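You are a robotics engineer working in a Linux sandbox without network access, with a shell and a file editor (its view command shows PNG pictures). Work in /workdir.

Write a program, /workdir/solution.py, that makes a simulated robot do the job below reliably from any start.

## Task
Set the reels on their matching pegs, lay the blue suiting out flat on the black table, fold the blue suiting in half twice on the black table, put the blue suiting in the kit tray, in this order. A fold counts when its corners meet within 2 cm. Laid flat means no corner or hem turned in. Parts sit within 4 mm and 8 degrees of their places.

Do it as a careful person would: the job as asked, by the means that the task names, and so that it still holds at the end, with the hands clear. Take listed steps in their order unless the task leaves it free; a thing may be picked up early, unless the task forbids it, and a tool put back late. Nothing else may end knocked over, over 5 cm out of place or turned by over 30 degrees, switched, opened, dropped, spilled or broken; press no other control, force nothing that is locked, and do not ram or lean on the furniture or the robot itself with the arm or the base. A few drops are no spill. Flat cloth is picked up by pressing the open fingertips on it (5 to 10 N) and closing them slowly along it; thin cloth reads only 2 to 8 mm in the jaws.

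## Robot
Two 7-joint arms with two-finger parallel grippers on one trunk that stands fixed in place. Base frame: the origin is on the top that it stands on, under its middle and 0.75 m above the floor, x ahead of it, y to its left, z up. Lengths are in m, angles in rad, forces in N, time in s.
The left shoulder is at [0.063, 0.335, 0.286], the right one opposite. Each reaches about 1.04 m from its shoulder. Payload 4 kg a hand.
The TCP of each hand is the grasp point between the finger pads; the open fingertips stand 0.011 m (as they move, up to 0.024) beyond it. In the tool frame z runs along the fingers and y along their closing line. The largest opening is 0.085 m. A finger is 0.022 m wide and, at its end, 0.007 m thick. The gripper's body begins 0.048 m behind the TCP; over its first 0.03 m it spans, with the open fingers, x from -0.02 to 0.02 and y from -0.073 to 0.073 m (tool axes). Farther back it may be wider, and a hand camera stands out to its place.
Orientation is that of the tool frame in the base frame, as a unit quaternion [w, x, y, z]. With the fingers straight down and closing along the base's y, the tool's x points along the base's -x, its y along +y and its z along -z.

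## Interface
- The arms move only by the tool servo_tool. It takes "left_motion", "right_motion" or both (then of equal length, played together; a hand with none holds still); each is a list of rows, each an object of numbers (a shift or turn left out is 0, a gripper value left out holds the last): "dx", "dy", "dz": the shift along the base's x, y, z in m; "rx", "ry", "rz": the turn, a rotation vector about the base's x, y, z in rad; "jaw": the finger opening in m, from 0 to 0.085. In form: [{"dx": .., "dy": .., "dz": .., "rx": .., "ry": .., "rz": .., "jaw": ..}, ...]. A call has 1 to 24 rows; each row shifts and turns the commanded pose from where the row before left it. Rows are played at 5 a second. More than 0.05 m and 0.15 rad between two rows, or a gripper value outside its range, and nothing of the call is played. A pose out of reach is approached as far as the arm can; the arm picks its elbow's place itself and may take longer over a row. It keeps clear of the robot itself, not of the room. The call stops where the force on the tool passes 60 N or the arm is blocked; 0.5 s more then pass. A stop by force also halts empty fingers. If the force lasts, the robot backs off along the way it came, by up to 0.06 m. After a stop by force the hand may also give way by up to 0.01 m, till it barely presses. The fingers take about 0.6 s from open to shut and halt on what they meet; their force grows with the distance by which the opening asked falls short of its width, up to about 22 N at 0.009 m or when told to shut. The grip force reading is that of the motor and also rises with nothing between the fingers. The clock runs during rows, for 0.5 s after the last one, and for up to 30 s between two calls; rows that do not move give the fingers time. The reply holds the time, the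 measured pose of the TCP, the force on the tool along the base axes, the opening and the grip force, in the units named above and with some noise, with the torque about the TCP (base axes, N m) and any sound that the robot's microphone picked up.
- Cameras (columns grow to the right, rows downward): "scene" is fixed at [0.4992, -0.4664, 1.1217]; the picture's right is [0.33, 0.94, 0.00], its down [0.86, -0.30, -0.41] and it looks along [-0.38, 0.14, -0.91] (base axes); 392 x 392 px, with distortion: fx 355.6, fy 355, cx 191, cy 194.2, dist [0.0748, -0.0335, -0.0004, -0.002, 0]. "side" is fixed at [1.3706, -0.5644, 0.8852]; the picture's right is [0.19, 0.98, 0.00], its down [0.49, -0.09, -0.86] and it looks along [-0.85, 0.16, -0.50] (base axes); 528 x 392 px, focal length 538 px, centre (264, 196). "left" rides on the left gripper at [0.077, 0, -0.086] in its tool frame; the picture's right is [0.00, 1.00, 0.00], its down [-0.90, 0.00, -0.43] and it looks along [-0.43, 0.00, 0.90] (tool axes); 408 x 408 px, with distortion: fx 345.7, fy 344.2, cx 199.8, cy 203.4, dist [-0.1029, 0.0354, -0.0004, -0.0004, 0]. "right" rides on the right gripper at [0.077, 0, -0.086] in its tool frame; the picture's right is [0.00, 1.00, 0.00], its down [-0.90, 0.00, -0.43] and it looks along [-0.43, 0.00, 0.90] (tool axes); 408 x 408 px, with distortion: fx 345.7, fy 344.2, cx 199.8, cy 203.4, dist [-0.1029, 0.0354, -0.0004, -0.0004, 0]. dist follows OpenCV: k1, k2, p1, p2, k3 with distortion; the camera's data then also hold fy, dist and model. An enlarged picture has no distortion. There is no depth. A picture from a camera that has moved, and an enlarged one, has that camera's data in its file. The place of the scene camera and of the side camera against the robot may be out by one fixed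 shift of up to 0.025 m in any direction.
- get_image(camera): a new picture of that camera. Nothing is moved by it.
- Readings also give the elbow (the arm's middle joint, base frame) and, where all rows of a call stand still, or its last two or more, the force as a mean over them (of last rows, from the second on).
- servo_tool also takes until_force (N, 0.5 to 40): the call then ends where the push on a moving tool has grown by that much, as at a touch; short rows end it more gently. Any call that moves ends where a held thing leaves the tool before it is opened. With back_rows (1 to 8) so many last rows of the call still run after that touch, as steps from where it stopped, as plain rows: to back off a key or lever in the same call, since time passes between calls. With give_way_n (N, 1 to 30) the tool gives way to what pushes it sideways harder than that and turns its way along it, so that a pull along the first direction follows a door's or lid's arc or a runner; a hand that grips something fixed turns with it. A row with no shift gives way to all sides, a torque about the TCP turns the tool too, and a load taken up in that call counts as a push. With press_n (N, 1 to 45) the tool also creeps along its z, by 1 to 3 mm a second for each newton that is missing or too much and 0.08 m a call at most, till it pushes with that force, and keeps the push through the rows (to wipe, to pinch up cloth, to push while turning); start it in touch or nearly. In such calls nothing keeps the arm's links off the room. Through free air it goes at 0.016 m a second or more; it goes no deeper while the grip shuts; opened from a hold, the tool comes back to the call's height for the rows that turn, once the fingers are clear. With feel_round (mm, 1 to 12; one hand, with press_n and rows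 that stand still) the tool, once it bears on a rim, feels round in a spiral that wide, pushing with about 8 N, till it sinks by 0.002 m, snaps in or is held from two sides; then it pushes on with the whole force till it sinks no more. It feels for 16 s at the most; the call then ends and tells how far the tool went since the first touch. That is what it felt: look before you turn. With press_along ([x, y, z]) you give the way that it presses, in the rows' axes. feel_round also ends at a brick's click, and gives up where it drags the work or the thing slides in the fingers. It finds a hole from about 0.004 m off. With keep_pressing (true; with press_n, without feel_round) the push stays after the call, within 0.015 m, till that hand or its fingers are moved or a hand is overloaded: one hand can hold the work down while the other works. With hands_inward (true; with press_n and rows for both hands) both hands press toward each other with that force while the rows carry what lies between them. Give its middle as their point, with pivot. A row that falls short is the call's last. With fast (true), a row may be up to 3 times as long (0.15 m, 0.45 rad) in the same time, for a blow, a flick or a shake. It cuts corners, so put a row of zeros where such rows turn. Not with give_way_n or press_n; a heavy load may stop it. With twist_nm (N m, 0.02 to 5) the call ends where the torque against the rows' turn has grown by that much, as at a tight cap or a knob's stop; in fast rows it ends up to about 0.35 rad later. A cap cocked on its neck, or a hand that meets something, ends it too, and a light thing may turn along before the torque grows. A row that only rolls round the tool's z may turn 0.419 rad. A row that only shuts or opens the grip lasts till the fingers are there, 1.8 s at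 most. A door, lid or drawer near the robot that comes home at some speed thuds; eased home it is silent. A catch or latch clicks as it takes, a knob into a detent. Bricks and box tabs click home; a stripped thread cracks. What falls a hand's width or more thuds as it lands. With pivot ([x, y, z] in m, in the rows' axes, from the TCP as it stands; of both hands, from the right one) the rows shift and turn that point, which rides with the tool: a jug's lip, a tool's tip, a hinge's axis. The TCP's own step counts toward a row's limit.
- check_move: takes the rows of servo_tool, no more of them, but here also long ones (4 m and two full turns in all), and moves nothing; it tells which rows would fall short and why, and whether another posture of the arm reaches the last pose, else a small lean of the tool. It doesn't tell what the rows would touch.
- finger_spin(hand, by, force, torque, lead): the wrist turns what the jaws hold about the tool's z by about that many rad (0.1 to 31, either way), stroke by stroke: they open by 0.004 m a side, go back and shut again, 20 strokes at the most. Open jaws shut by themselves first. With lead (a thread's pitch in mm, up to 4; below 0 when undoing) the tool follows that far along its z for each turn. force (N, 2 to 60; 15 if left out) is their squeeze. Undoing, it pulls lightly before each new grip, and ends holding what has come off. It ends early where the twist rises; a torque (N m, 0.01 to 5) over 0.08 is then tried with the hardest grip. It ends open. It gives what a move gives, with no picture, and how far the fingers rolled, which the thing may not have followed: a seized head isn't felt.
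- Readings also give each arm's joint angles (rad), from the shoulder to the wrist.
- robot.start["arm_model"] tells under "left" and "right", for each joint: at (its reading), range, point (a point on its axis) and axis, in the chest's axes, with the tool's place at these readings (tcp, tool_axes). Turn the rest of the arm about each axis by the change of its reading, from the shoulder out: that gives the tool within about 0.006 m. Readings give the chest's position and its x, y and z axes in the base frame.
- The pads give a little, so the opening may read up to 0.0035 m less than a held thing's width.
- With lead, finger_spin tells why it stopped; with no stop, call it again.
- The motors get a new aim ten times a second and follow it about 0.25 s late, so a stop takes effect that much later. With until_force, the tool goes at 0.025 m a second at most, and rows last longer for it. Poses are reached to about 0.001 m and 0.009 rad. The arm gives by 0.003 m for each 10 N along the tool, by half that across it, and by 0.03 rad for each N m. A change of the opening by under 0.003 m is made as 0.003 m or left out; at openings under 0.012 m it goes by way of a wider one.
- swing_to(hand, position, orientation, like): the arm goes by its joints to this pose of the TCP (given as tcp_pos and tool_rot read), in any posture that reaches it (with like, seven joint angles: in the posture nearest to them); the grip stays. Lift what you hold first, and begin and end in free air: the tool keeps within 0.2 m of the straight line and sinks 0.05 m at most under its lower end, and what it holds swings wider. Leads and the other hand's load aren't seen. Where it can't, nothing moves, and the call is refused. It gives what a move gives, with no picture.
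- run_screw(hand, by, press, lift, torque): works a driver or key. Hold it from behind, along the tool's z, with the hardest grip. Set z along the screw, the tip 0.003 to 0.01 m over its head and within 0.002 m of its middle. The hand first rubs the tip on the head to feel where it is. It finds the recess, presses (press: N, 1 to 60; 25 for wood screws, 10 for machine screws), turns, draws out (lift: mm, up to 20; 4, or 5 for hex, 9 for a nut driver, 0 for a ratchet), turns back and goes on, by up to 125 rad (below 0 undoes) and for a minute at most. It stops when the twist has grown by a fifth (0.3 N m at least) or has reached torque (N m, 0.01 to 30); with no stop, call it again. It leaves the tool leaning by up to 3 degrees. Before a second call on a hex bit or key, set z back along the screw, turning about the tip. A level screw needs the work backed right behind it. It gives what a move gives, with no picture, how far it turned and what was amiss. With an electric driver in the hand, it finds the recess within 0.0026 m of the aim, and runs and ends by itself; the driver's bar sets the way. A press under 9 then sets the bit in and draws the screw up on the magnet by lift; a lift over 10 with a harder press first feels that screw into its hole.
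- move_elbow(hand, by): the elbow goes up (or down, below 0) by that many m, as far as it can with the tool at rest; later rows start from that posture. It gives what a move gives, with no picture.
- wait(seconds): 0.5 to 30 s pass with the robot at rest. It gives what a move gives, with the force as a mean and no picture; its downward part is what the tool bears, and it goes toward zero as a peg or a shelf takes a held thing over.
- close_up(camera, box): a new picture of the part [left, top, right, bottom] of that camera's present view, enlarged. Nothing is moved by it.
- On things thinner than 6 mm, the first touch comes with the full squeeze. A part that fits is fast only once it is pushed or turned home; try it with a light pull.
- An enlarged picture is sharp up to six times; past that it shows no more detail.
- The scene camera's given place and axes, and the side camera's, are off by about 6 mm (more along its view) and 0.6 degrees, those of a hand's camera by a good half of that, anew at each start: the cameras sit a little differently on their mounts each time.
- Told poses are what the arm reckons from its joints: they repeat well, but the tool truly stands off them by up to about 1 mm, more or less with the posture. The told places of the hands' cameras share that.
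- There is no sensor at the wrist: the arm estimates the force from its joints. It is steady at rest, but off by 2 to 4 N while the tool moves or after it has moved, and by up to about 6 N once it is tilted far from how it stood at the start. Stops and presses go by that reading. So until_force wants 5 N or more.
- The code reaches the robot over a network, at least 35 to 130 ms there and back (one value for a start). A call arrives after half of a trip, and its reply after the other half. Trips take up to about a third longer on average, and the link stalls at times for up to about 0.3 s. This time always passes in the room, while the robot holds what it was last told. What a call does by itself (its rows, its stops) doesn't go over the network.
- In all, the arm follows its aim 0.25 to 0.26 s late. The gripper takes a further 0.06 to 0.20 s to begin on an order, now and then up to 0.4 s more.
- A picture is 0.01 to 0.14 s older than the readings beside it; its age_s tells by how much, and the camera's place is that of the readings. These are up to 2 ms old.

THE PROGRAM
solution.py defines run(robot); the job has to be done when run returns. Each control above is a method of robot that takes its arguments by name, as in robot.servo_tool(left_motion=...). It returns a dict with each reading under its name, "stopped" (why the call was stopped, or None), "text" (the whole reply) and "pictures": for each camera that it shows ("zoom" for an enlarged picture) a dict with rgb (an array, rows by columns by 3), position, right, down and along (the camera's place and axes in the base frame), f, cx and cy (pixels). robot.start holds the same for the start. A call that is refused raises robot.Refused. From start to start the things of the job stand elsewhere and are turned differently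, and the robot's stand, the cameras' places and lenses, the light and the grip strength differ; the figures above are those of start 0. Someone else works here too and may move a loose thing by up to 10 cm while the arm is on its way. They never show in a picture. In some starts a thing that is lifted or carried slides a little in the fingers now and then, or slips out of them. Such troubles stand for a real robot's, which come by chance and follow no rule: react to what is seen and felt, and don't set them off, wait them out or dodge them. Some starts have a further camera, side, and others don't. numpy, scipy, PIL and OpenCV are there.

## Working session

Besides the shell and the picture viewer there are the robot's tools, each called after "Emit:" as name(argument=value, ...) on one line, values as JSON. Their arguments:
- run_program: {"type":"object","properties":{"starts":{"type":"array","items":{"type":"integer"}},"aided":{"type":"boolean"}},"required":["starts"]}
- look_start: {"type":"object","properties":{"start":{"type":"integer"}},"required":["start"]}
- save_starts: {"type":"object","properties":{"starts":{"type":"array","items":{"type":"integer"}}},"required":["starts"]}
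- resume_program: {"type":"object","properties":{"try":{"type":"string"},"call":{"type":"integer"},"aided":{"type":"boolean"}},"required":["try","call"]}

Start 0 reads:
time: 0.0
left_tcp_pos: [0.5431, -0.0104, 0.2797]
left_tool_rot: [0.0, 0.0, 1.0, -0.001]
left_ft_force: [0.0, 0.0, 0.0]
left_ft_torque: [0.0, 0.0, 0.0]
left_finger_gap: 0.0852
left_gripper_force: 0.1
left_joint angles: [0.52, 0.731, -0.223, 0.89, 0.148, 1.532, 2.449]
left_elbow: [0.3059, 0.196, 0.5999]
right_tcp_pos: [0.4082, -0.6318, 0.2927]
right_tool_rot: [0.0, 0.0, 1.0, 0.0]
right_ft_force: [0.0, 0.0, 0.0]
right_ft_torque: [0.0, 0.0, 0.0]
right_finger_gap: 0.0852
right_gripper_force: 0.0
right_joint angles: [-0.606, 0.377, 0.166, 1.436, -0.063, 1.332, -2.367]
right_elbow: [0.1849, -0.4229, 0.677]
chest position: [-0.0001, -0.0, 0.2859]
chest axes: [[1.0, 0.0004, 0.0], [-0.0004, 1.0, 0.0], [0.0, 0.0, 1.0]]
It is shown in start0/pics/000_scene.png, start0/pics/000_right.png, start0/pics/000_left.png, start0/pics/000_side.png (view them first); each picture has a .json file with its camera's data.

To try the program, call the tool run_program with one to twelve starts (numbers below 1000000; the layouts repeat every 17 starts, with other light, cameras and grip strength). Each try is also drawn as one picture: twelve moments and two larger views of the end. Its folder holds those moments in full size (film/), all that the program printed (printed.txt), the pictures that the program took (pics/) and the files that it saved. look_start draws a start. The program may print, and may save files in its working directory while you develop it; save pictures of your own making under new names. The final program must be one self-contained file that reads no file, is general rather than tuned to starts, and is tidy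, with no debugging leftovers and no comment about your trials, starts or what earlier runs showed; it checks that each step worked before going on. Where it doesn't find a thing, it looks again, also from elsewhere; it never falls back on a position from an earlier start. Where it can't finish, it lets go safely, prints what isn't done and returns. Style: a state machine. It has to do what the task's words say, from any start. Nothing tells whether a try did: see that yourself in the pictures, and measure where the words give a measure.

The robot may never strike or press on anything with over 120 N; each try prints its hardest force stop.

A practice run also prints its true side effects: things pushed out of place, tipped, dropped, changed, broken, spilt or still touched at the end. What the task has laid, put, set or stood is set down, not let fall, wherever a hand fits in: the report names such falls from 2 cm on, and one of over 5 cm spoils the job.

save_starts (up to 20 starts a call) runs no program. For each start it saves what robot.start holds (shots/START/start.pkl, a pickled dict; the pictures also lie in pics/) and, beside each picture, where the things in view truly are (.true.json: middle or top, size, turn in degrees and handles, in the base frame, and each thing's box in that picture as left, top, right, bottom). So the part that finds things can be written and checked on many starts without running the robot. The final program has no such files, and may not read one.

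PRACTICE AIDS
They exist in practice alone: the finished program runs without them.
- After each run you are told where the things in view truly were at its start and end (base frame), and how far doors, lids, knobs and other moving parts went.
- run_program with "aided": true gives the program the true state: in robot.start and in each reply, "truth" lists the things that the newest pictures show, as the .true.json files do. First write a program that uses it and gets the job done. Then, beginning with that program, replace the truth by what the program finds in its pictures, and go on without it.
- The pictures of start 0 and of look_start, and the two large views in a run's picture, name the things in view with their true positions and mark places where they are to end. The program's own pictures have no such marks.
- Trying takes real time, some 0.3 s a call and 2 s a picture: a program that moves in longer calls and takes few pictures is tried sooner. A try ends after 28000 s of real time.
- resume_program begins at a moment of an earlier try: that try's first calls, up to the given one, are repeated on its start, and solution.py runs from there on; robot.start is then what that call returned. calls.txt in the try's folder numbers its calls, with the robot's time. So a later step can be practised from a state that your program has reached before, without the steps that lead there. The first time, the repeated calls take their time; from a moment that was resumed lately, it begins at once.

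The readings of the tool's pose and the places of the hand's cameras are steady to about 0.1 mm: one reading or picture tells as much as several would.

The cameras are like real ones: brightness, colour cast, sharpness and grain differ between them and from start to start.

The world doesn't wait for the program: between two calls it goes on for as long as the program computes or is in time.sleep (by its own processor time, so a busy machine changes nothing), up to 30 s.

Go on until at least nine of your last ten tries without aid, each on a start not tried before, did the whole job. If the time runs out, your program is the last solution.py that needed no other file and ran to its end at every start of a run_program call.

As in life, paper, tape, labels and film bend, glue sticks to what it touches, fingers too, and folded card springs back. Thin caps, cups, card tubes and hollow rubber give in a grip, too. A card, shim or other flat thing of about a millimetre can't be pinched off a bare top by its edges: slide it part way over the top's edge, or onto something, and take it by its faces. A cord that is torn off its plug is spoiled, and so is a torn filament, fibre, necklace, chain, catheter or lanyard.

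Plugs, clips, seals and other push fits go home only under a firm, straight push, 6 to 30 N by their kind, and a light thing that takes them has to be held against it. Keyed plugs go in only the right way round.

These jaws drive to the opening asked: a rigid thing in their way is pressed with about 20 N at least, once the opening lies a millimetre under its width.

```bash
cd /workdir; ls -laR . | head -60; nproc; free -g; python3 -c "import sys, numpy, scipy, cv2, PIL; print(sys.version, numpy.__version__, scipy.__version__, cv2.__version__, PIL.__version__)"; pip list 2>/dev/null | head -50
```

```text
.:
total 16
drwxr-xr-x  4 agent agent 4096 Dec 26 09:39 .
drwxr-xr-x 22 root  root  4096 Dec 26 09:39 ..
drwxr-xr-x  2 agent agent 4096 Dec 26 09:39 pics
drwxr-xr-x  3 agent agent 4096 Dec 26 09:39 start0

./pics:
total 8
drwxr-xr-x 2 agent agent 4096 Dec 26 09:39 .
drwxr-xr-x 4 agent agent 4096 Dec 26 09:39 ..

./start0:
total 12
drwxr-xr-x 3 agent agent 4096 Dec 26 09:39 .
drwxr-xr-x 4 agent agent 4096 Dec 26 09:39 ..
drwxr-xr-x 2 agent agent 4096 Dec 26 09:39 pics

./start0/pics:
total 964
drwxr-xr-x 2 agent agent   4096 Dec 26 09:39 .
drwxr-xr-x 3 agent agent   4096 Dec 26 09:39 ..
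-rw-r--r-- 1 agent agent    277 Jan  1  1970 000_left.json
-rw-r--r-- 1 agent agent 204183 Jan  1  1970 000_left.png
-rw-r--r-- 1 agent agent    275 Jan  1  1970 000_right.json
-rw-r--r-- 1 agent agent 171428 Jan  1  1970 000_right.png
-rw-r--r-- 1 agent agent    277 Jan  1  1970 000_scene.json
-rw-r--r-- 1 agent agent 234270 Jan  1  1970 000_scene.png
-rw-r--r-- 1 agent agent    198 Jan  1  1970 000_side.json
-rw-r--r-- 1 agent agent 345668 Jan  1  1970 000_side.png
2
               total        used        free      shared  buff/cache   available
Mem:               3           0           3           0           0           3
Swap:              0           0           0
3.13.15 (main, Aug  5 2026, 12:25:43) [GCC 15.3.0] 2.3.5 1.16.1 4.12.0 12.3.0
```

View /workdir/start0/pics/000_scene.png

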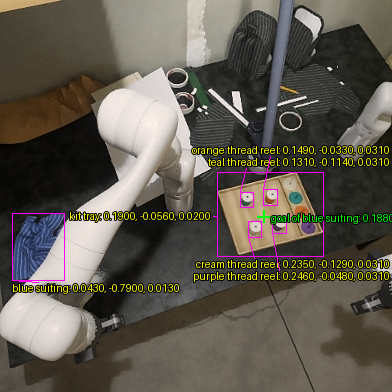

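View /workdir/start0/pics/000_side.png

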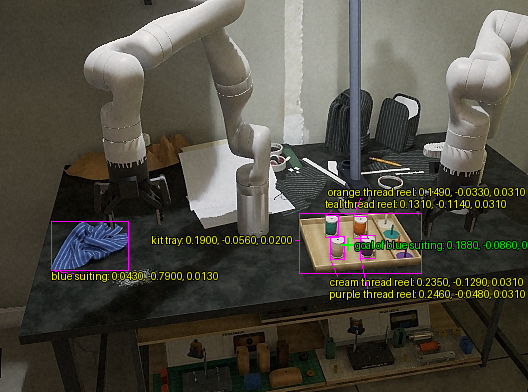

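View /workdir/start0/pics/000_left.png

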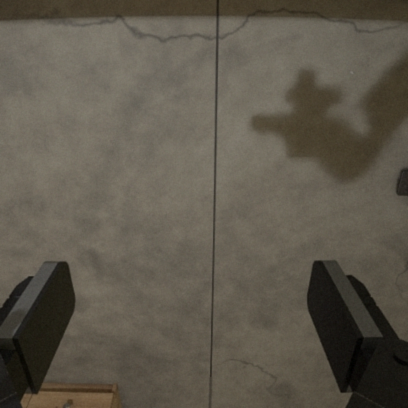

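View /workdir/start0/pics/000_right.png

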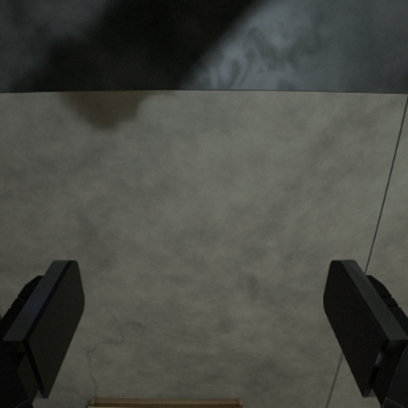

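Emit:
save_starts(starts=[0,1,2,3,4,5,6,7,8,9,10,11,12,13,14,15,16])

```text
shots/0: start.pkl, pics/000_scene.true.json, pics/000_right.true.json, pics/000_left.true.json, pics/000_side.true.json
shots/1: start.pkl, pics/000_scene.true.json, pics/000_right.true.json, pics/000_left.true.json, pics/000_side.true.json
shots/2: start.pkl, pics/000_scene.true.json, pics/000_right.true.json, pics/000_left.true.json, pics/000_side.true.json
shots/3: start.pkl, pics/000_scene.true.json, pics/000_right.true.json, pics/000_left.true.json, pics/000_side.true.json
shots/4: start.pkl, pics/000_scene.true.json, pics/000_right.true.json, pics/000_left.true.json, pics/000_side.true.json
shots/5: start.pkl, pics/000_scene.true.json, pics/000_right.true.json, pics/000_left.true.json, pics/000_side.true.json
shots/6: start.pkl, pics/000_scene.true.json, pics/000_right.true.json, pics/000_left.true.json, pics/000_side.true.json
shots/7: start.pkl, pics/000_scene.true.json, pics/000_right.true.json, pics/000_left.true.json, pics/000_side.true.json
shots/8: start.pkl, pics/000_scene.true.json, pics/000_right.true.json, pics/000_left.true.json, pics/000_side.true.json
shots/9: start.pkl, pics/000_scene.true.json, pics/000_right.true.json, pics/000_left.true.json, pics/000_side.true.json
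shots/10: start.pkl, pics/000_scene.true.json, pics/000_right.true.json, pics/000_left.true.json, pics/000_side.true.json
shots/11: start.pkl, pics/000_scene.true.json, pics/000_right.true.json, pics/000_left.true.json, pics/000_side.true.json
shots/12: start.pkl, pics/000_scene.true.json, pics/000_right.true.json, pics/000_left.true.json, pics/000_side.true.json
shots/13: start.pkl, pics/000_scene.true.json, pics/000_right.true.json, pics/000_left.true.json, pics/000_side.true.json
shots/14: start.pkl, pics/000_scene.true.json, pics/000_right.true.json, pics/000_left.true.json, pics/000_side.true.json
shots/15: start.pkl, pics/000_scene.true.json, pics/000_right.true.json, pics/000_left.true.json, pics/000_side.true.json
shots/16: start.pkl, pics/000_scene.true.json, pics/000_right.true.json, pics/000_left.true.json, pics/000_side.true.json
```

```bash
cd /workdir; cat start0/pics/*.json
```

```text
{"position": [0.4662, -0.0094, 0.366], "right": [0.0018, 1.0, -0.0018], "down": [0.9023, -0.0008, 0.4313], "along": [0.4313, -0.0024, -0.9023], "f": 345.7, "cx": 199.8, "cy": 203.4, "fy": 344.2, "dist": [-0.1029, 0.0354, -0.0004, -0.0004, 0], "model": "radial", "age_s": 0.042}{"position": [0.3319, -0.6328, 0.378], "right": [0.0009, 1.0, -0.0012], "down": [0.902, -0.0003, 0.4316], "along": [0.4316, -0.0015, -0.902], "f": 345.7, "cx": 199.8, "cy": 203.4, "fy": 344.2, "dist": [-0.1029, 0.0354, -0.0004, -0.0004, 0], "model": "radial", "age_s": 0.042}{"position": [0.4992, -0.4664, 1.1217], "right": [0.3325, 0.9431, 0.0], "down": [0.8611, -0.3036, -0.4078], "along": [-0.3846, 0.1356, -0.9131], "f": 355.6, "cx": 191.0, "cy": 194.2, "fy": 355.0, "dist": [0.0748, -0.0335, -0.0004, -0.002, 0], "model": "radial", "age_s": 0.067}{"position": [1.3706, -0.5644, 0.8852], "right": [0.1866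, 0.9824, 0.0], "down": [0.4935, -0.0937, -0.8647], "along": [-0.8495, 0.1613, -0.5024], "f": 538.5, "cx": 264.0, "cy": 196.0, "age_s": 0.075}
```

```bash
cd /workdir; ls shots/0 shots/0/pics; cat shots/0/pics/000_scene.true.json; echo; python3 -c "
import pickle,pprint
d=pickle.load(open('shots/0/start.pkl','rb'))
for k,v in d.items():
    if k=='pictures':
        for c,p in v.items():
            print(c,{a:(b if a!='rgb' else b.shape) for a,b in p.items()})
    else: print(k,v)
"; for i in $(seq 0 16); do ls shots/$i/pics | tr '\n' ' '; echo; done
```

```text
shots/0:
pics
start.pkl

shots/0/pics:
000_left.json
000_left.png
000_left.true.json
000_right.json
000_right.png
000_right.true.json
000_scene.json
000_scene.png
000_scene.true.json
000_side.json
000_side.png
000_side.true.json
{"time_s": 0.0, "things": [{"name": "kit tray", "centre": [0.19, -0.056, 0.02], "size": [0.23, 0.29, 0.04], "yaw": -4.0, "tilt": 0, "foot_top_z": [0.0, 0.04], "box": [217, 172, 323, 256]}, {"name": "cream thread reel", "centre": [0.235, -0.129, 0.031], "size": [0.035, 0.035, 0.052], "yaw": -4.0, "tilt": 0, "foot_top_z": [0.005, 0.057], "box": [248, 221, 261, 237]}, {"name": "teal thread reel", "centre": [0.131, -0.114, 0.031], "size": [0.035, 0.035, 0.052], "yaw": -4.0, "tilt": 0, "foot_top_z": [0.005, 0.057], "box": [240, 192, 253, 207]}, {"name": "orange thread reel", "centre": [0.149, -0.033, 0.031], "size": [0.035, 0.035, 0.052], "yaw": -4.0, "tilt": 0, "foot_top_z": [0.005, 0.057], "box": [263, 189, 277, 205]}, {"name": "purple thread reel", "centre": [0.246, -0.048, 0.031], "size": [0.035, 0.035, 0.052], "yaw": -4.0, "tilt": 0, "foot_top_z": [0.005, 0.057], "box": [272, 217, 286, 233]}, {"name": "blue suiting", "centre": [0.043, -0.79, 0.013], "corners": [[-0.051, -0.813, 0.018],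 [0.137, -0.892, 0.0], [0.11, -0.731, 0.016], [-0.028, -0.708, 0.0]], "top_z": 0.048, "own_corners": [[-0.052, -0.8, 0.0], [-0.028, -0.708, 0.0], [0.006, -0.696, 0.003], [0.137, -0.892, 0.0]], "lies_open": 0.33, "box": [12, 213, 64, 280]}, {"name": "black table", "top": [-0.057, -0.129, 0.0], "size": [1.583, 0.855], "yaw": 90.0}, {"name": "kit tray", "top": [0.188, -0.086, 0.005], "size": [0.22, 0.219], "yaw": -4.0}]}
stopped None
text time: 0.0
left_tcp_pos: [0.5431, -0.0104, 0.2797]
left_tool_rot: [0.0, 0.0, 1.0, -0.001]
left_ft_force: [0.0, 0.0, 0.0]
left_ft_torque: [0.0, 0.0, 0.0]
left_finger_gap: 0.0852
left_gripper_force: 0.1
left_joint angles: [0.52, 0.731, -0.223, 0.89, 0.148, 1.532, 2.449]
left_elbow: [0.3059, 0.196, 0.5999]
right_tcp_pos: [0.4082, -0.6318, 0.2927]
right_tool_rot: [0.0, 0.0, 1.0, 0.0]
right_ft_force: [0.0, 0.0, 0.0]
right_ft_torque: [0.0, 0.0, 0.0]
right_finger_gap: 0.0852
right_gripper_force: 0.0
right_joint angles: [-0.606, 0.377, 0.166, 1.436, -0.063, 1.332, -2.367]
right_elbow: [0.1849, -0.4229, 0.677]
chest position: [-0.0001, -0.0, 0.2859]
chest axes: [[1.0, 0.0004, 0.0], [-0.0004, 1.0, 0.0], [0.0, 0.0, 1.0]]
time 0.0
left_tcp_pos [0.5431, -0.0104, 0.2797]
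left_tool_rot [0.0, 0.0, 1.0, -0.001]
left_ft_force [0.0, 0.0, 0.0]
left_ft_torque [0.0, 0.0, 0.0]
left_finger_gap 0.0852
left_gripper_force 0.1
left_joint angles [0.52, 0.731, -0.223, 0.89, 0.148, 1.532, 2.449]
left_elbow [0.3059, 0.196, 0.5999]
right_tcp_pos [0.4082, -0.6318, 0.2927]
right_tool_rot [0.0, 0.0, 1.0, 0.0]
right_ft_force [0.0, 0.0, 0.0]
right_ft_torque [0.0, 0.0, 0.0]
right_finger_gap 0.0852
right_gripper_force 0.0
right_joint angles [-0.606, 0.377, 0.166, 1.436, -0.063, 1.332, -2.367]
right_elbow [0.1849, -0.4229, 0.677]
chest position [-0.0001, -0.0, 0.2859]
chest axes [[1.0, 0.0004, 0.0], [-0.0004, 1.0, 0.0], [0.0, 0.0, 1.0]]
scene {'position': array([ 0.4992, -0.4664,  1.1217]), 'right': array([0.3325, 0.9431, 0.    ]), 'down': array([ 0.8611, -0.3036, -0.4078]), 'along': array([-0.3846,  0.1356, -0.9131]), 'f': 355.6, 'cx': 191.0, 'cy': 194.2, 'fy': 355.0, 'dist': array([ 0.0748, -0.0335, -0.0004, -0.002 ,  0.    ]), 'model': 'radial', 'age_s': 0.067, 'rgb': (392, 392, 3)}
right {'position': array([ 0.3319, -0.6328,  0.378 ]), 'right': array([ 9.0e-04,  1.0e+00, -1.2e-03]), 'down': array([ 9.020e-01, -3.000e-04,  4.316e-01]), 'along': array([ 0.4316, -0.0015, -0.902 ]), 'f': 345.7, 'cx': 199.8, 'cy': 203.4, 'fy': 344.2, 'dist': array([-0.1029,  0.0354, -0.0004, -0.0004,  0.    ]), 'model': 'radial', 'age_s': 0.042, 'rgb': (408, 408, 3)}
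left {'position': array([ 0.4662, -0.0094,  0.366 ]), 'right': array([ 0.0018,  1.    , -0.0018]), 'down': array([ 9.023e-01, -8.000e-04,  4.313e-01]), 'along': array([ 0.4313, -0.0024, -0.9023]), 'f': 345.7, 'cx': 199.8, 'cy': 203.4, 'fy': 344.2, 'dist': array([-0.1029,  0.0354, -0.0004, -0.0004,  0.    ]), 'model': 'radial', 'age_s': 0.042, 'rgb': (408, 408, 3)}
side {'position': array([ 1.3706, -0.5644,  0.8852]), 'right': array([0.1866, 0.9824, 0.    ]), 'down': array([ 0.4935, -0.0937, -0.8647]), 'along': array([-0.8495,  0.1613, -0.5024]), 'f': 538.5, 'cx': 264.0, 'cy': 196.0, 'age_s': 0.075, 'rgb': (392, 528, 3)}
arm_model {'left': {'at': [0.52011, 0.73129, -0.22358, 0.88977, 0.14818, 1.5324, 2.44887], 'range': [[-3.05433, 3.05433], [-2.19911, 2.19911], [-3.05433, 3.05433], [0.03491, 2.53073], [-3.05433, 3.05433], [-2.04204, 2.04204], [-3.05433, 3.05433]], 'point': [[0.06, 0.33, -0.1283], [0.0627, 0.3347, 0.0], [0.1878, 0.2704, 0.1566], [0.3057, 0.1957, 0.3142], [0.4619, 0.0577, 0.3074], [0.5432, -0.0101, 0.3034], [0.5432, -0.0104, 0.136]], 'axis': [[0.0, 0.0, -1.0], [0.4969, 0.8678, 0.0], [0.5795, -0.3318, 0.7444], [0.6278, 0.7642, -0.1481], [0.7686, -0.6386, -0.0372], [0.6391, 0.7691, -0.0005], [0.0006, -0.0011, -1.0]], 'slides': [False, False, False, False, False, False, False], 'tcp': [0.5432, -0.0106, -0.0061], 'tool_axes': [[-1.0, 0.0007, -0.0006], [0.0007, 1.0, -0.0011], [0.0006, -0.0011, -1.0]]}, 'right': {'at': [-0.60545, 0.37664, 0.16616, 1.43676, -0.06248, 1.33221, -2.36684], 'range': [[-3.05433, 3.05433], [-2.19911, 2.19911], [-3.05433, 3.05433], [0.03491, 2.53073], [-3.05433, 3.05433], [-2.04204, 2.04204], [-3.05433, 3.05433]], 'point': [[0.06, -0.33, -0.1283], [0.0569, -0.3344, 0.0], [0.1169, -0.3837, 0.1957], [0.1849, -0.4231, 0.3909], [0.334, -0.5602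, 0.3415], [0.4077, -0.6322, 0.3166], [0.408, -0.6322, 0.1491]], 'axis': [[0.0, 0.0, 1.0], [0.5691, 0.8222, 0.0], [-0.3024, 0.2093, -0.9299], [0.6878, 0.7234, -0.0608], [-0.6944, 0.6801, 0.2352], [0.6997, 0.7145, -0.0001], [-0.0007, 0.0009, 1.0]], 'slides': [False, False, False, False, False, False, False], 'tcp': [0.4081, -0.6323, 0.0071], 'tool_axes': [[-1.0, 0.0002, -0.0007], [0.0002, 1.0, -0.0009], [0.0007, -0.0009, -1.0]]}}
000_left.json 000_left.png 000_left.true.json 000_right.json 000_right.png 000_right.true.json 000_scene.json 000_scene.png 000_scene.true.json 000_side.json 000_side.png 000_side.true.json 
000_left.json 000_left.png 000_left.true.json 000_right.json 000_right.png 000_right.true.json 000_scene.json 000_scene.png 000_scene.true.json 000_side.json 000_side.png 000_side.true.json 
000_left.json 000_left.png 000_left.true.json 000_right.json 000_right.png 000_right.true.json 000_scene.json 000_scene.png 000_scene.true.json 000_side.json 000_side.png 000_side.true.json 
000_left.json 000_left.png 000_left.true.json 000_right.json 000_right.png 000_right.true.json 000_scene.json 000_scene.png 000_scene.true.json 000_side.json 000_side.png 000_side.true.json 
000_left.json 000_left.png 000_left.true.json 000_right.json 000_right.png 000_right.true.json 000_scene.json 000_scene.png 000_scene.true.json 000_side.json 000_side.png 000_side.true.json 
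000_left.json 000_left.png 000_left.true.json 000_right.json 000_right.png 000_right.true.json 000_scene.json 000_scene.png 000_scene.true.json 000_side.json 000_side.png 000_side.true.json 
000_left.json 000_left.png 000_left.true.json 000_right.json 000_right.png 000_right.true.json 000_scene.json 000_scene.png 000_scene.true.json 000_side.json 000_side.png 000_side.true.json 
000_left.json 000_left.png 000_left.true.json 000_right.json 000_right.png 000_right.true.json 000_scene.json 000_scene.png 000_scene.true.json 000_side.json 000_side.png 000_side.true.json 
000_left.json 000_left.png 000_left.true.json 000_right.json 000_right.png 000_right.true.json 000_scene.json 000_scene.png 000_scene.true.json 000_side.json 000_side.png 000_side.true.json 
000_left.json 000_left.png 000_left.true.json 000_right.json 000_right.png 000_right.true.json 000_scene.json 000_scene.png 000_scene.true.json 000_side.json 000_side.png 000_side.true.json 
000_left.json 000_left.png 000_left.true.json 000_right.json 000_right.png 000_right.true.json 000_scene.json 000_scene.png 000_scene.true.json 000_side.json 000_side.png 000_side.true.json 
000_left.json 000_left.png 000_left.true.json 000_right.json 000_right.png 000_right.true.json 000_scene.json 000_scene.png 000_scene.true.json 000_side.json 000_side.png 000_side.true.json 
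000_left.json 000_left.png 000_left.true.json 000_right.json 000_right.png 000_right.true.json 000_scene.json 000_scene.png 000_scene.true.json 000_side.json 000_side.png 000_side.true.json 
000_left.json 000_left.png 000_left.true.json 000_right.json 000_right.png 000_right.true.json 000_scene.json 000_scene.png 000_scene.true.json 000_side.json 000_side.png 000_side.true.json 
000_left.json 000_left.png 000_left.true.json 000_right.json 000_right.png 000_right.true.json 000_scene.json 000_scene.png 000_scene.true.json 000_side.json 000_side.png 000_side.true.json 
000_left.json 000_left.png 000_left.true.json 000_right.json 000_right.png 000_right.true.json 000_scene.json 000_scene.png 000_scene.true.json 000_side.json 000_side.png 000_side.true.json 
000_left.json 000_left.png 000_left.true.json 000_right.json 000_right.png 000_right.true.json 000_scene.json 000_scene.png 000_scene.true.json 000_side.json 000_side.png 000_side.true.json 
```

```bash
cd /workdir; mkdir -p dev view; cat > dev/mont.py <<'E'
import sys,cv2,numpy as np
def mont(files,out,cols,scale=1.0,labels=None):
    ims=[cv2.imread(f) if isinstance(f,str) else f for f in files]
    ims=[cv2.resize(i,None,fx=scale,fy=scale,interpolation=cv2.INTER_CUBIC if scale>1 else cv2.INTER_AREA) if scale!=1 else i.copy() for i in ims]
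    h=max(i.shape[0] for i in ims);w=max(i.shape[1] for i in ims)
    rows=(len(ims)+cols-1)//cols
    M=np.zeros((rows*h,cols*w,3),np.uint8)
    for k,i in enumerate(ims):
        lab=labels[k] if labels else (files[k].split('/')[-1] if isinstance(files[k],str) else str(k))
        cv2.putText(i,str(lab),(3,14),0,0.45,(0,255,255),1)
        M[k//cols*h:k//cols*h+i.shape[0],k%cols*w:k%cols*w+i.shape[1]]=i
    cv2.imwrite(out,M)
if __name__=='__main__':
    mont(sys.argv[4:],sys.argv[1],int(sys.argv[2]),float(sys.argv[3]))
E
python3 - <<'E'
import sys; sys.path.insert(0,'dev')
from mont import mont
mont([f'shots/{i}/pics/000_scene.png' for i in range(9)],'view/a.png',3,1.3,list(range(9)))
mont([f'shots/{i}/pics/000_scene.png' for i in range(9,17)],'view/b.png',3,1.3,list(range(9,17)))
mont([f'shots/{i}/pics/000_side.png' for i in range(9)],'view/c.png',3,1,list(range(9)))
mont([f'shots/{i}/pics/000_side.png' for i in range(9,17)],'view/d.png',3,1,list(range(9,17)))
import json,pickle
for i in range(17):
    d=pickle.load(open(f'shots/{i}/start.pkl','rb'))
    print('==',i,d['left_tcp_pos'],d['right_tcp_pos'],d['chest position'],d['pictures']['scene']['position'],d['pictures']['scene']['along'], d['arm_model']['left']['point'][0])
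    seen={}
    for c in ['scene','side','left','right']:
        for t in json.load(open(f'shots/{i}/pics/000_{c}.true.json'))['things']:
            t.pop('box',None);t.pop('corners',None); t.pop('tilt',None)
            seen[json.dumps(t)]=1
    for s in seen: print('  ',s)
E
```

```text
== 0 [0.5431, -0.0104, 0.2797] [0.4082, -0.6318, 0.2927] [-0.0001, -0.0, 0.2859] [ 0.4992 -0.4664  1.1217] [-0.3846  0.1356 -0.9131] [0.06, 0.33, -0.1283]
   {"name": "kit tray", "centre": [0.19, -0.056, 0.02], "size": [0.23, 0.29, 0.04], "yaw": -4.0, "foot_top_z": [0.0, 0.04]}
   {"name": "cream thread reel", "centre": [0.235, -0.129, 0.031], "size": [0.035, 0.035, 0.052], "yaw": -4.0, "foot_top_z": [0.005, 0.057]}
   {"name": "teal thread reel", "centre": [0.131, -0.114, 0.031], "size": [0.035, 0.035, 0.052], "yaw": -4.0, "foot_top_z": [0.005, 0.057]}
   {"name": "orange thread reel", "centre": [0.149, -0.033, 0.031], "size": [0.035, 0.035, 0.052], "yaw": -4.0, "foot_top_z": [0.005, 0.057]}
   {"name": "purple thread reel", "centre": [0.246, -0.048, 0.031], "size": [0.035, 0.035, 0.052], "yaw": -4.0, "foot_top_z": [0.005, 0.057]}
   {"name": "blue suiting", "centre": [0.043, -0.79, 0.013], "top_z": 0.048, "own_corners": [[-0.052, -0.8, 0.0], [-0.028, -0.708, 0.0], [0.006, -0.696, 0.003], [0.137, -0.892, 0.0]], "lies_open": 0.33}
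   {"name": "black table", "top": [-0.057, -0.129, 0.0], "size": [1.583, 0.855], "yaw": 90.0}
   {"name": "kit tray", "top": [0.188, -0.086, 0.005], "size": [0.22, 0.219], "yaw": -4.0}
== 1 [0.5393, -0.0668, 0.2943] [0.4621, -0.5633, 0.3146] [0.0, 0.0002, 0.2858] [-0.1126 -0.0467  1.4058] [ 0.152  -0.1949 -0.969 ] [0.06, 0.33, -0.1283]
   {"name": "kit tray", "centre": [0.199, -0.074, 0.02], "size": [0.23, 0.29, 0.04], "yaw": 3.0, "foot_top_z": [0.0, 0.04]}
   {"name": "cream thread reel", "centre": [0.252, -0.142, 0.031], "size": [0.035, 0.035, 0.052], "yaw": 3.0, "foot_top_z": [0.005, 0.057]}
   {"name": "teal thread reel", "centre": [0.147, -0.139, 0.031], "size": [0.035, 0.035, 0.052], "yaw": 3.0, "foot_top_z": [0.005, 0.057]}
   {"name": "orange thread reel", "centre": [0.156, -0.056, 0.031], "size": [0.035, 0.035, 0.052], "yaw": 3.0, "foot_top_z": [0.005, 0.057]}
   {"name": "purple thread reel", "centre": [0.254, -0.06, 0.031], "size": [0.035, 0.035, 0.052], "yaw": 3.0, "foot_top_z": [0.005, 0.057]}
   {"name": "blue suiting", "centre": [0.022, -0.807, 0.014], "top_z": 0.052, "own_corners": [[-0.07, -0.821, 0.0], [-0.02, -0.708, 0.0], [-0.008, -0.748, 0.003], [0.1, -0.916, 0.0]], "lies_open": 0.28}
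   {"name": "black table", "top": [-0.057, -0.128, 0.0], "size": [1.583, 0.855], "yaw": 90.0}
   {"name": "kit tray", "top": [0.2, -0.105, 0.005], "size": [0.22, 0.219], "yaw": 3.0}
== 2 [0.5434, -0.0097, 0.315] [0.4106, -0.5095, 0.2744] [-0.0001, -0.0, 0.2856] [ 0.4863 -0.5479  1.0858] [-0.3719  0.1688 -0.9128] [0.06, 0.33, -0.1283]
   {"name": "kit tray", "centre": [0.221, -0.154, 0.02], "size": [0.23, 0.29, 0.04], "yaw": 89.0, "foot_top_z": [0.0, 0.04]}
   {"name": "cream thread reel", "centre": [0.292, -0.105, 0.031], "size": [0.035, 0.035, 0.052], "yaw": 89.0, "foot_top_z": [0.005, 0.057]}
   {"name": "teal thread reel", "centre": [0.283, -0.21, 0.031], "size": [0.035, 0.035, 0.052], "yaw": 89.0, "foot_top_z": [0.005, 0.057]}
   {"name": "orange thread reel", "centre": [0.201, -0.196, 0.031], "size": [0.035, 0.035, 0.052], "yaw": 89.0, "foot_top_z": [0.005, 0.057]}
   {"name": "purple thread reel", "centre": [0.21, -0.098, 0.031], "size": [0.035, 0.035, 0.052], "yaw": 89.0, "foot_top_z": [0.005, 0.057]}
   {"name": "blue suiting", "centre": [0.09, -0.758, 0.013], "top_z": 0.042, "own_corners": [[0.03, -0.821, 0.004], [0.01, -0.695, 0.014], [0.05, -0.722, 0.02], [0.215, -0.829, 0.0]], "lies_open": 0.32}
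   {"name": "black table", "top": [-0.057, -0.129, 0.0], "size": [1.583, 0.855], "yaw": 90.0}
   {"name": "kit tray", "top": [0.252, -0.155, 0.005], "size": [0.22, 0.219], "yaw": 89.0}
== 3 [0.5437, -0.0152, 0.3173] [0.4229, -0.6219, 0.2802] [0.0001, -0.0002, 0.2859] [ 0.4979 -0.3601  1.1363] [-0.3203  0.0469 -0.9461] [0.06, 0.33, -0.1283]
   {"name": "kit tray", "centre": [0.226, -0.1, 0.02], "size": [0.23, 0.29, 0.04], "yaw": 172.0, "foot_top_z": [0.0, 0.04]}
   {"name": "cream thread reel", "centre": [0.186, -0.024, 0.031], "size": [0.035, 0.035, 0.052], "yaw": 172.0, "foot_top_z": [0.005, 0.057]}
   {"name": "teal thread reel", "centre": [0.289, -0.047, 0.031], "size": [0.035, 0.035, 0.052], "yaw": 172.0, "foot_top_z": [0.005, 0.057]}
   {"name": "orange thread reel", "centre": [0.264, -0.126, 0.031], "size": [0.035, 0.035, 0.052], "yaw": 172.0, "foot_top_z": [0.005, 0.057]}
   {"name": "purple thread reel", "centre": [0.168, -0.104, 0.031], "size": [0.035, 0.035, 0.052], "yaw": 172.0, "foot_top_z": [0.005, 0.057]}
   {"name": "blue suiting", "centre": [0.095, -0.826, 0.014], "top_z": 0.047, "own_corners": [[0.005, -0.848, 0.002], [0.021, -0.738, 0.0], [0.055, -0.762, 0.001], [0.211, -0.891, 0.0]], "lies_open": 0.29}
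   {"name": "black table", "top": [-0.057, -0.128, 0.0], "size": [1.583, 0.855], "yaw": 90.0}
   {"name": "kit tray", "top": [0.23, -0.07, 0.005], "size": [0.22, 0.219], "yaw": 172.0}
== 4 [0.3761, -0.0098, 0.3478] [0.4638, -0.575, 0.3141] [-0.0, -0.0, 0.2856] [ 0.579  -0.427   1.4334] [-0.3374  0.0727 -0.9385] [0.06, 0.33, -0.1283]
   {"name": "kit tray", "centre": [0.22, -0.071, 0.02], "size": [0.23, 0.29, 0.04], "yaw": -2.0, "foot_top_z": [0.0, 0.04]}
   {"name": "cream thread reel", "centre": [0.268, -0.142, 0.031], "size": [0.035, 0.035, 0.052], "yaw": -2.0, "foot_top_z": [0.005, 0.057]}
   {"name": "teal thread reel", "centre": [0.163, -0.131, 0.031], "size": [0.035, 0.035, 0.052], "yaw": -2.0, "foot_top_z": [0.005, 0.057]}
   {"name": "orange thread reel", "centre": [0.179, -0.049, 0.031], "size": [0.035, 0.035, 0.052], "yaw": -2.0, "foot_top_z": [0.005, 0.057]}
   {"name": "purple thread reel", "centre": [0.276, -0.06, 0.031], "size": [0.035, 0.035, 0.052], "yaw": -2.0, "foot_top_z": [0.005, 0.057]}
   {"name": "blue suiting", "centre": [0.092, -0.765, 0.012], "top_z": 0.042, "own_corners": [[0.01, -0.77, 0.0], [0.044, -0.674, 0.0], [0.104, -0.668, 0.036], [0.184, -0.881, 0.0]], "lies_open": 0.37}
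   {"name": "black table", "top": [-0.057, -0.128, 0.0], "size": [1.583, 0.855], "yaw": 90.0}
   {"name": "kit tray", "top": [0.219, -0.101, 0.005], "size": [0.22, 0.219], "yaw": -2.0}
== 5 [0.4537, -0.078, 0.3102] [0.4632, -0.6235, 0.2596] [-0.0001, -0.0, 0.2858] [ 0.4502 -0.463   1.4577] [-0.2496  0.0994 -0.9632] [0.06, 0.33, -0.1283]
   {"name": "kit tray", "centre": [0.237, -0.074, 0.02], "size": [0.23, 0.29, 0.04], "yaw": 9.0, "foot_top_z": [0.0, 0.04]}
   {"name": "cream thread reel", "centre": [0.297, -0.135, 0.031], "size": [0.035, 0.035, 0.052], "yaw": 9.0, "foot_top_z": [0.005, 0.057]}
   {"name": "teal thread reel", "centre": [0.193, -0.144, 0.031], "size": [0.035, 0.035, 0.052], "yaw": 9.0, "foot_top_z": [0.005, 0.057]}
   {"name": "orange thread reel", "centre": [0.192, -0.061, 0.031], "size": [0.035, 0.035, 0.052], "yaw": 9.0, "foot_top_z": [0.005, 0.057]}
   {"name": "purple thread reel", "centre": [0.29, -0.053, 0.031], "size": [0.035, 0.035, 0.052], "yaw": 9.0, "foot_top_z": [0.005, 0.057]}
   {"name": "blue suiting", "centre": [0.078, -0.795, 0.015], "top_z": 0.045, "own_corners": [[-0.015, -0.844, 0.019], [0.003, -0.724, 0.018], [0.042, -0.719, 0.0], [0.184, -0.871, 0.0]], "lies_open": 0.29}
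   {"name": "black table", "top": [-0.057, -0.128, 0.0], "size": [1.583, 0.855], "yaw": 90.0}
   {"name": "kit tray", "top": [0.242, -0.104, 0.005], "size": [0.22, 0.219], "yaw": 9.0}
== 6 [0.5434, -0.0173, 0.3211] [0.4122, -0.5823, 0.2772] [-0.0001, 0.0001, 0.2858] [ 0.5133 -0.5468  1.1609] [-0.3662  0.1627 -0.9162] [0.06, 0.33, -0.1283]
   {"name": "kit tray", "centre": [0.183, -0.093, 0.02], "size": [0.23, 0.29, 0.04], "yaw": 179.0, "foot_top_z": [0.0, 0.04]}
   {"name": "cream thread reel", "centre": [0.134, -0.022, 0.031], "size": [0.035, 0.035, 0.052], "yaw": 179.0, "foot_top_z": [0.005, 0.057]}
   {"name": "teal thread reel", "centre": [0.239, -0.032, 0.031], "size": [0.035, 0.035, 0.052], "yaw": 179.0, "foot_top_z": [0.005, 0.057]}
   {"name": "orange thread reel", "centre": [0.224, -0.114, 0.031], "size": [0.035, 0.035, 0.052], "yaw": 179.0, "foot_top_z": [0.005, 0.057]}
   {"name": "purple thread reel", "centre": [0.126, -0.104, 0.031], "size": [0.035, 0.035, 0.052], "yaw": 179.0, "foot_top_z": [0.005, 0.057]}
   {"name": "blue suiting", "centre": [0.062, -0.809, 0.013], "top_z": 0.052, "own_corners": [[-0.023, -0.846, 0.0], [0.011, -0.722, 0.0], [0.031, -0.721, 0.002], [0.159, -0.913, 0.0]], "lies_open": 0.33}
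   {"name": "black table", "top": [-0.057, -0.228, 0.0], "size": [1.583, 0.855], "yaw": 90.0}
   {"name": "kit tray", "top": [0.183, -0.063, 0.005], "size": [0.22, 0.219], "yaw": 179.0}
== 7 [0.4523, -0.0828, 0.2928] [0.39, -0.5493, 0.3063] [-0.0001, -0.0001, 0.2859] [ 0.3167 -0.3913  1.16  ] [-0.2048  0.1141 -0.9721] [0.06, 0.33, -0.1283]
   {"name": "kit tray", "centre": [0.19, -0.018, 0.02], "size": [0.23, 0.29, 0.04], "yaw": -174.0, "foot_top_z": [0.0, 0.04]}
   {"name": "cream thread reel", "centre": [0.133, 0.046, 0.031], "size": [0.035, 0.035, 0.052], "yaw": -174.0, "foot_top_z": [0.005, 0.057]}
   {"name": "teal thread reel", "centre": [0.238, 0.05, 0.031], "size": [0.035, 0.035, 0.052], "yaw": -174.0, "foot_top_z": [0.005, 0.057]}
   {"name": "orange thread reel", "centre": [0.234, -0.033, 0.031], "size": [0.035, 0.035, 0.052], "yaw": -174.0, "foot_top_z": [0.005, 0.057]}
   {"name": "purple thread reel", "centre": [0.136, -0.036, 0.031], "size": [0.035, 0.035, 0.052], "yaw": -174.0, "foot_top_z": [0.005, 0.057]}
   {"name": "blue suiting", "centre": [0.013, -0.764, 0.014], "top_z": 0.05, "own_corners": [[-0.054, -0.803, 0.0], [-0.077, -0.708, 0.022], [-0.045, -0.712, 0.002], [0.139, -0.829, 0.0]], "lies_open": 0.29}
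   {"name": "black table", "top": [-0.057, -0.128, 0.0], "size": [1.583, 0.855], "yaw": 90.0}
   {"name": "kit tray", "top": [0.187, 0.012, 0.005], "size": [0.22, 0.219], "yaw": -174.0}
== 8 [0.3758, -0.0168, 0.2752] [0.426, -0.6204, 0.3032] [-0.0001, -0.0001, 0.2857] [-0.0468 -0.2387  1.071 ] [ 0.2313 -0.0429 -0.9719] [0.06, 0.33, -0.1283]
   {"name": "kit tray", "centre": [0.21, -0.091, 0.02], "size": [0.23, 0.29, 0.04], "yaw": 165.0, "foot_top_z": [0.0, 0.04]}
   {"name": "cream thread reel", "centre": [0.181, -0.01, 0.031], "size": [0.035, 0.035, 0.052], "yaw": 165.0, "foot_top_z": [0.005, 0.057]}
   {"name": "teal thread reel", "centre": [0.28, -0.045, 0.031], "size": [0.035, 0.035, 0.052], "yaw": 165.0, "foot_top_z": [0.005, 0.057]}
   {"name": "orange thread reel", "centre": [0.246, -0.121, 0.031], "size": [0.035, 0.035, 0.052], "yaw": 165.0, "foot_top_z": [0.005, 0.057]}
   {"name": "purple thread reel", "centre": [0.153, -0.088, 0.031], "size": [0.035, 0.035, 0.052], "yaw": 165.0, "foot_top_z": [0.005, 0.057]}
   {"name": "blue suiting", "centre": [0.03, -0.778, 0.014], "top_z": 0.047, "own_corners": [[-0.055, -0.815, 0.008], [-0.048, -0.7, 0.02], [-0.013, -0.707, 0.0], [0.144, -0.828, 0.0]], "lies_open": 0.27}
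   {"name": "black table", "top": [-0.057, -0.128, 0.0], "size": [1.583, 0.855], "yaw": 90.0}
   {"name": "kit tray", "top": [0.218, -0.061, 0.005], "size": [0.22, 0.219], "yaw": 165.0}
== 9 [0.3762, -0.0059, 0.2412] [0.3634, -0.477, 0.3343] [0.0002, -0.0001, 0.2858] [ 0.4368 -0.4876  1.0743] [-0.3309  0.1565 -0.9306] [0.06, 0.33, -0.1283]
   {"name": "kit tray", "centre": [0.235, -0.069, 0.02], "size": [0.23, 0.29, 0.04], "yaw": -8.0, "foot_top_z": [0.0, 0.04]}
   {"name": "cream thread reel", "centre": [0.274, -0.146, 0.031], "size": [0.035, 0.035, 0.052], "yaw": -8.0, "foot_top_z": [0.005, 0.057]}
   {"name": "teal thread reel", "centre": [0.171, -0.122, 0.031], "size": [0.035, 0.035, 0.052], "yaw": -8.0, "foot_top_z": [0.005, 0.057]}
   {"name": "orange thread reel", "centre": [0.196, -0.043, 0.031], "size": [0.035, 0.035, 0.052], "yaw": -8.0, "foot_top_z": [0.005, 0.057]}
   {"name": "purple thread reel", "centre": [0.292, -0.065, 0.031], "size": [0.035, 0.035, 0.052], "yaw": -8.0, "foot_top_z": [0.005, 0.057]}
   {"name": "blue suiting", "centre": [0.091, -0.721, 0.015], "top_z": 0.052, "own_corners": [[0.005, -0.743, 0.01], [0.025, -0.647, 0.023], [0.046, -0.659, 0.004], [0.211, -0.792, 0.0]], "lies_open": 0.28}
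   {"name": "black table", "top": [-0.057, -0.129, 0.0], "size": [1.583, 0.855], "yaw": 90.0}
   {"name": "kit tray", "top": [0.231, -0.099, 0.005], "size": [0.22, 0.219], "yaw": -8.0}
== 10 [0.5437, -0.0016, 0.297] [0.4113, -0.473, 0.2939] [0.0, 0.0, 0.2858] [ 0.2389 -0.1825  1.1601] [-0.1264 -0.0623 -0.99  ] [0.06, 0.33, -0.1283]
   {"name": "kit tray", "centre": [0.232, -0.001, 0.02], "size": [0.23, 0.29, 0.04], "yaw": 5.0, "foot_top_z": [0.0, 0.04]}
   {"name": "cream thread reel", "centre": [0.289, -0.066, 0.031], "size": [0.035, 0.035, 0.052], "yaw": 5.0, "foot_top_z": [0.005, 0.057]}
   {"name": "teal thread reel", "centre": [0.183, -0.068, 0.031], "size": [0.035, 0.035, 0.052], "yaw": 5.0, "foot_top_z": [0.005, 0.057]}
   {"name": "orange thread reel", "centre": [0.189, 0.015, 0.031], "size": [0.035, 0.035, 0.052], "yaw": 5.0, "foot_top_z": [0.005, 0.057]}
   {"name": "purple thread reel", "centre": [0.287, 0.016, 0.031], "size": [0.035, 0.035, 0.052], "yaw": 5.0, "foot_top_z": [0.005, 0.057]}
   {"name": "blue suiting", "centre": [0.02, -0.748, 0.014], "top_z": 0.046, "own_corners": [[-0.062, -0.771, 0.0], [-0.028, -0.649, 0.0], [-0.01, -0.704, 0.012], [0.107, -0.856, 0.0]], "lies_open": 0.3}
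   {"name": "black table", "top": [-0.057, -0.129, 0.0], "size": [1.583, 0.855], "yaw": 90.0}
   {"name": "kit tray", "top": [0.235, -0.032, 0.005], "size": [0.22, 0.219], "yaw": 5.0}
== 11 [0.3743, -0.0407, 0.2592] [0.4545, -0.565, 0.3024] [-0.0002, 0.0001, 0.2858] [-0.0835 -0.1734  1.0858] [ 0.1895 -0.0672 -0.9796] [0.06, 0.33, -0.1283]
   {"name": "kit tray", "centre": [0.227, -0.012, 0.02], "size": [0.23, 0.29, 0.04], "yaw": -4.0, "foot_top_z": [0.0, 0.04]}
   {"name": "cream thread reel", "centre": [0.271, -0.086, 0.031], "size": [0.035, 0.035, 0.052], "yaw": -4.0, "foot_top_z": [0.005, 0.057]}
   {"name": "teal thread reel", "centre": [0.167, -0.07, 0.031], "size": [0.035, 0.035, 0.052], "yaw": -4.0, "foot_top_z": [0.005, 0.057]}
   {"name": "orange thread reel", "centre": [0.187, 0.011, 0.031], "size": [0.035, 0.035, 0.052], "yaw": -4.0, "foot_top_z": [0.005, 0.057]}
   {"name": "purple thread reel", "centre": [0.284, -0.005, 0.031], "size": [0.035, 0.035, 0.052], "yaw": -4.0, "foot_top_z": [0.005, 0.057]}
   {"name": "blue suiting", "centre": [0.1, -0.777, 0.016], "top_z": 0.056, "own_corners": [[0.012, -0.791, 0.001], [0.039, -0.688, 0.0], [0.064, -0.714, 0.003], [0.182, -0.885, 0.003]], "lies_open": 0.27}
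   {"name": "black table", "top": [-0.057, -0.129, 0.0], "size": [1.583, 0.855], "yaw": 90.0}
   {"name": "kit tray", "top": [0.225, -0.043, 0.005], "size": [0.22, 0.219], "yaw": -4.0}
== 12 [0.3763, -0.0095, 0.2412] [0.4348, -0.5696, 0.2743] [0.0001, 0.0, 0.2858] [ 0.5405 -0.3155  1.1143] [-0.3587  0.0408 -0.9326] [0.06, 0.33, -0.1283]
   {"name": "kit tray", "centre": [0.235, -0.017, 0.02], "size": [0.23, 0.29, 0.04], "yaw": -169.0, "foot_top_z": [0.0, 0.04]}
   {"name": "cream thread reel", "centre": [0.173, 0.042, 0.031], "size": [0.035, 0.035, 0.052], "yaw": -169.0, "foot_top_z": [0.005, 0.057]}
   {"name": "teal thread reel", "centre": [0.277, 0.054, 0.031], "size": [0.035, 0.035, 0.052], "yaw": -169.0, "foot_top_z": [0.005, 0.057]}
   {"name": "orange thread reel", "centre": [0.28, -0.029, 0.031], "size": [0.035, 0.035, 0.052], "yaw": -169.0, "foot_top_z": [0.005, 0.057]}
   {"name": "purple thread reel", "centre": [0.182, -0.039, 0.031], "size": [0.035, 0.035, 0.052], "yaw": -169.0, "foot_top_z": [0.005, 0.057]}
   {"name": "blue suiting", "centre": [0.078, -0.797, 0.014], "top_z": 0.041, "own_corners": [[-0.003, -0.819, 0.0], [0.004, -0.716, 0.0], [0.021, -0.757, 0.008], [0.193, -0.855, 0.0]], "lies_open": 0.28}
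   {"name": "black table", "top": [-0.057, -0.128, 0.0], "size": [1.583, 0.855], "yaw": 90.0}
   {"name": "kit tray", "top": [0.229, 0.013, 0.005], "size": [0.22, 0.219], "yaw": -169.0}
== 13 [0.3735, -0.0426, 0.2387] [0.4226, -0.4642, 0.2663] [0.0002, 0.0001, 0.2858] [ 0.2989 -0.1247  1.1374] [-0.1926 -0.1411 -0.9711] [0.06, 0.33, -0.1283]
   {"name": "kit tray", "centre": [0.204, -0.096, 0.02], "size": [0.23, 0.29, 0.04], "yaw": -172.0, "foot_top_z": [0.0, 0.04]}
   {"name": "cream thread reel", "centre": [0.144, -0.034, 0.031], "size": [0.035, 0.035, 0.052], "yaw": -172.0, "foot_top_z": [0.005, 0.057]}
   {"name": "teal thread reel", "centre": [0.249, -0.027, 0.031], "size": [0.035, 0.035, 0.052], "yaw": -172.0, "foot_top_z": [0.005, 0.057]}
   {"name": "orange thread reel", "centre": [0.248, -0.11, 0.031], "size": [0.035, 0.035, 0.052], "yaw": -172.0, "foot_top_z": [0.005, 0.057]}
   {"name": "purple thread reel", "centre": [0.15, -0.116, 0.031], "size": [0.035, 0.035, 0.052], "yaw": -172.0, "foot_top_z": [0.005, 0.057]}
   {"name": "blue suiting", "centre": [0.029, -0.827, 0.015], "top_z": 0.05, "own_corners": [[-0.064, -0.821, 0.001], [0.007, -0.726, 0.0], [0.001, -0.757, 0.011], [0.103, -0.94, -0.003]], "lies_open": 0.28}
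   {"name": "black table", "top": [-0.057, -0.129, 0.0], "size": [1.583, 0.855], "yaw": 90.0}
   {"name": "kit tray", "top": [0.2, -0.066, 0.005], "size": [0.22, 0.219], "yaw": -172.0}
== 14 [0.5416, -0.041, 0.3411] [0.3999, -0.4529, 0.3231] [-0.0001, 0.0001, 0.2857] [ 0.1799 -0.2489  1.1541] [-0.0299 -0.0247 -0.9992] [0.06, 0.33, -0.1283]
   {"name": "kit tray", "centre": [0.193, -0.047, 0.02], "size": [0.23, 0.29, 0.04], "yaw": 8.0, "foot_top_z": [0.0, 0.04]}
   {"name": "cream thread reel", "centre": [0.252, -0.109, 0.031], "size": [0.035, 0.035, 0.052], "yaw": 8.0, "foot_top_z": [0.005, 0.057]}
   {"name": "teal thread reel", "centre": [0.147, -0.116, 0.031], "size": [0.035, 0.035, 0.052], "yaw": 8.0, "foot_top_z": [0.005, 0.057]}
   {"name": "orange thread reel", "centre": [0.149, -0.033, 0.031], "size": [0.035, 0.035, 0.052], "yaw": 8.0, "foot_top_z": [0.005, 0.057]}
   {"name": "purple thread reel", "centre": [0.247, -0.027, 0.031], "size": [0.035, 0.035, 0.052], "yaw": 8.0, "foot_top_z": [0.005, 0.057]}
   {"name": "blue suiting", "centre": [0.05, -0.819, 0.014], "top_z": 0.048, "own_corners": [[-0.032, -0.841, 0.003], [-0.03, -0.749, 0.012], [-0.005, -0.76, 0.01], [0.165, -0.864, 0.001]], "lies_open": 0.28}
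   {"name": "black table", "top": [-0.057, -0.129, 0.0], "size": [1.583, 0.855], "yaw": 90.0}
   {"name": "kit tray", "top": [0.197, -0.077, 0.005], "size": [0.22, 0.219], "yaw": 8.0}
== 15 [0.4517, -0.0849, 0.3403] [0.4338, -0.5455, 0.2682] [0.0001, 0.0, 0.2857] [ 3.0000e-04 -2.1580e-01  1.0926e+00] [ 0.1388 -0.0683 -0.988 ] [0.06, 0.33, -0.1283]
   {"name": "kit tray", "centre": [0.219, -0.066, 0.02], "size": [0.23, 0.29, 0.04], "yaw": 11.0, "foot_top_z": [0.0, 0.04]}
   {"name": "cream thread reel", "centre": [0.281, -0.125, 0.031], "size": [0.035, 0.035, 0.052], "yaw": 11.0, "foot_top_z": [0.005, 0.057]}
   {"name": "teal thread reel", "centre": [0.177, -0.137, 0.031], "size": [0.035, 0.035, 0.052], "yaw": 11.0, "foot_top_z": [0.005, 0.057]}
   {"name": "orange thread reel", "centre": [0.174, -0.054, 0.031], "size": [0.035, 0.035, 0.052], "yaw": 11.0, "foot_top_z": [0.005, 0.057]}
   {"name": "purple thread reel", "centre": [0.272, -0.044, 0.031], "size": [0.035, 0.035, 0.052], "yaw": 11.0, "foot_top_z": [0.005, 0.057]}
   {"name": "blue suiting", "centre": [0.103, -0.827, 0.013], "top_z": 0.049, "own_corners": [[0.011, -0.819, 0.0], [0.063, -0.729, 0.0], [0.069, -0.783, 0.008], [0.19, -0.947, -0.003]], "lies_open": 0.32}
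   {"name": "black table", "top": [-0.057, -0.128, 0.0], "size": [1.583, 0.855], "yaw": 90.0}
   {"name": "kit tray", "top": [0.225, -0.096, 0.005], "size": [0.22, 0.219], "yaw": 11.0}
== 16 [0.5424, -0.0266, 0.3058] [0.4678, -0.5895, 0.2401] [-0.0, 0.0, 0.2859] [ 0.4648 -0.3965  1.1082] [-0.3162  0.0605 -0.9468] [0.06, 0.33, -0.1283]
   {"name": "kit tray", "centre": [0.234, -0.107, 0.02], "size": [0.23, 0.29, 0.04], "yaw": 1.0, "foot_top_z": [0.0, 0.04]}
   {"name": "cream thread reel", "centre": [0.286, -0.176, 0.031], "size": [0.035, 0.035, 0.052], "yaw": 1.0, "foot_top_z": [0.005, 0.057]}
   {"name": "teal thread reel", "centre": [0.18, -0.17, 0.031], "size": [0.035, 0.035, 0.052], "yaw": 1.0, "foot_top_z": [0.005, 0.057]}
   {"name": "orange thread reel", "centre": [0.192, -0.088, 0.031], "size": [0.035, 0.035, 0.052], "yaw": 1.0, "foot_top_z": [0.005, 0.057]}
   {"name": "purple thread reel", "centre": [0.29, -0.094, 0.031], "size": [0.035, 0.035, 0.052], "yaw": 1.0, "foot_top_z": [0.005, 0.057]}
   {"name": "blue suiting", "centre": [0.036, -0.708, 0.012], "top_z": 0.042, "own_corners": [[-0.044, -0.736, 0.0], [-0.028, -0.631, 0.0], [0.005, -0.647, 0.034], [0.156, -0.796, 0.0]], "lies_open": 0.35}
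   {"name": "black table", "top": [-0.057, -0.128, 0.0], "size": [1.583, 0.855], "yaw": 90.0}
   {"name": "kit tray", "top": [0.235, -0.137, 0.005], "size": [0.22, 0.219], "yaw": 1.0}
```

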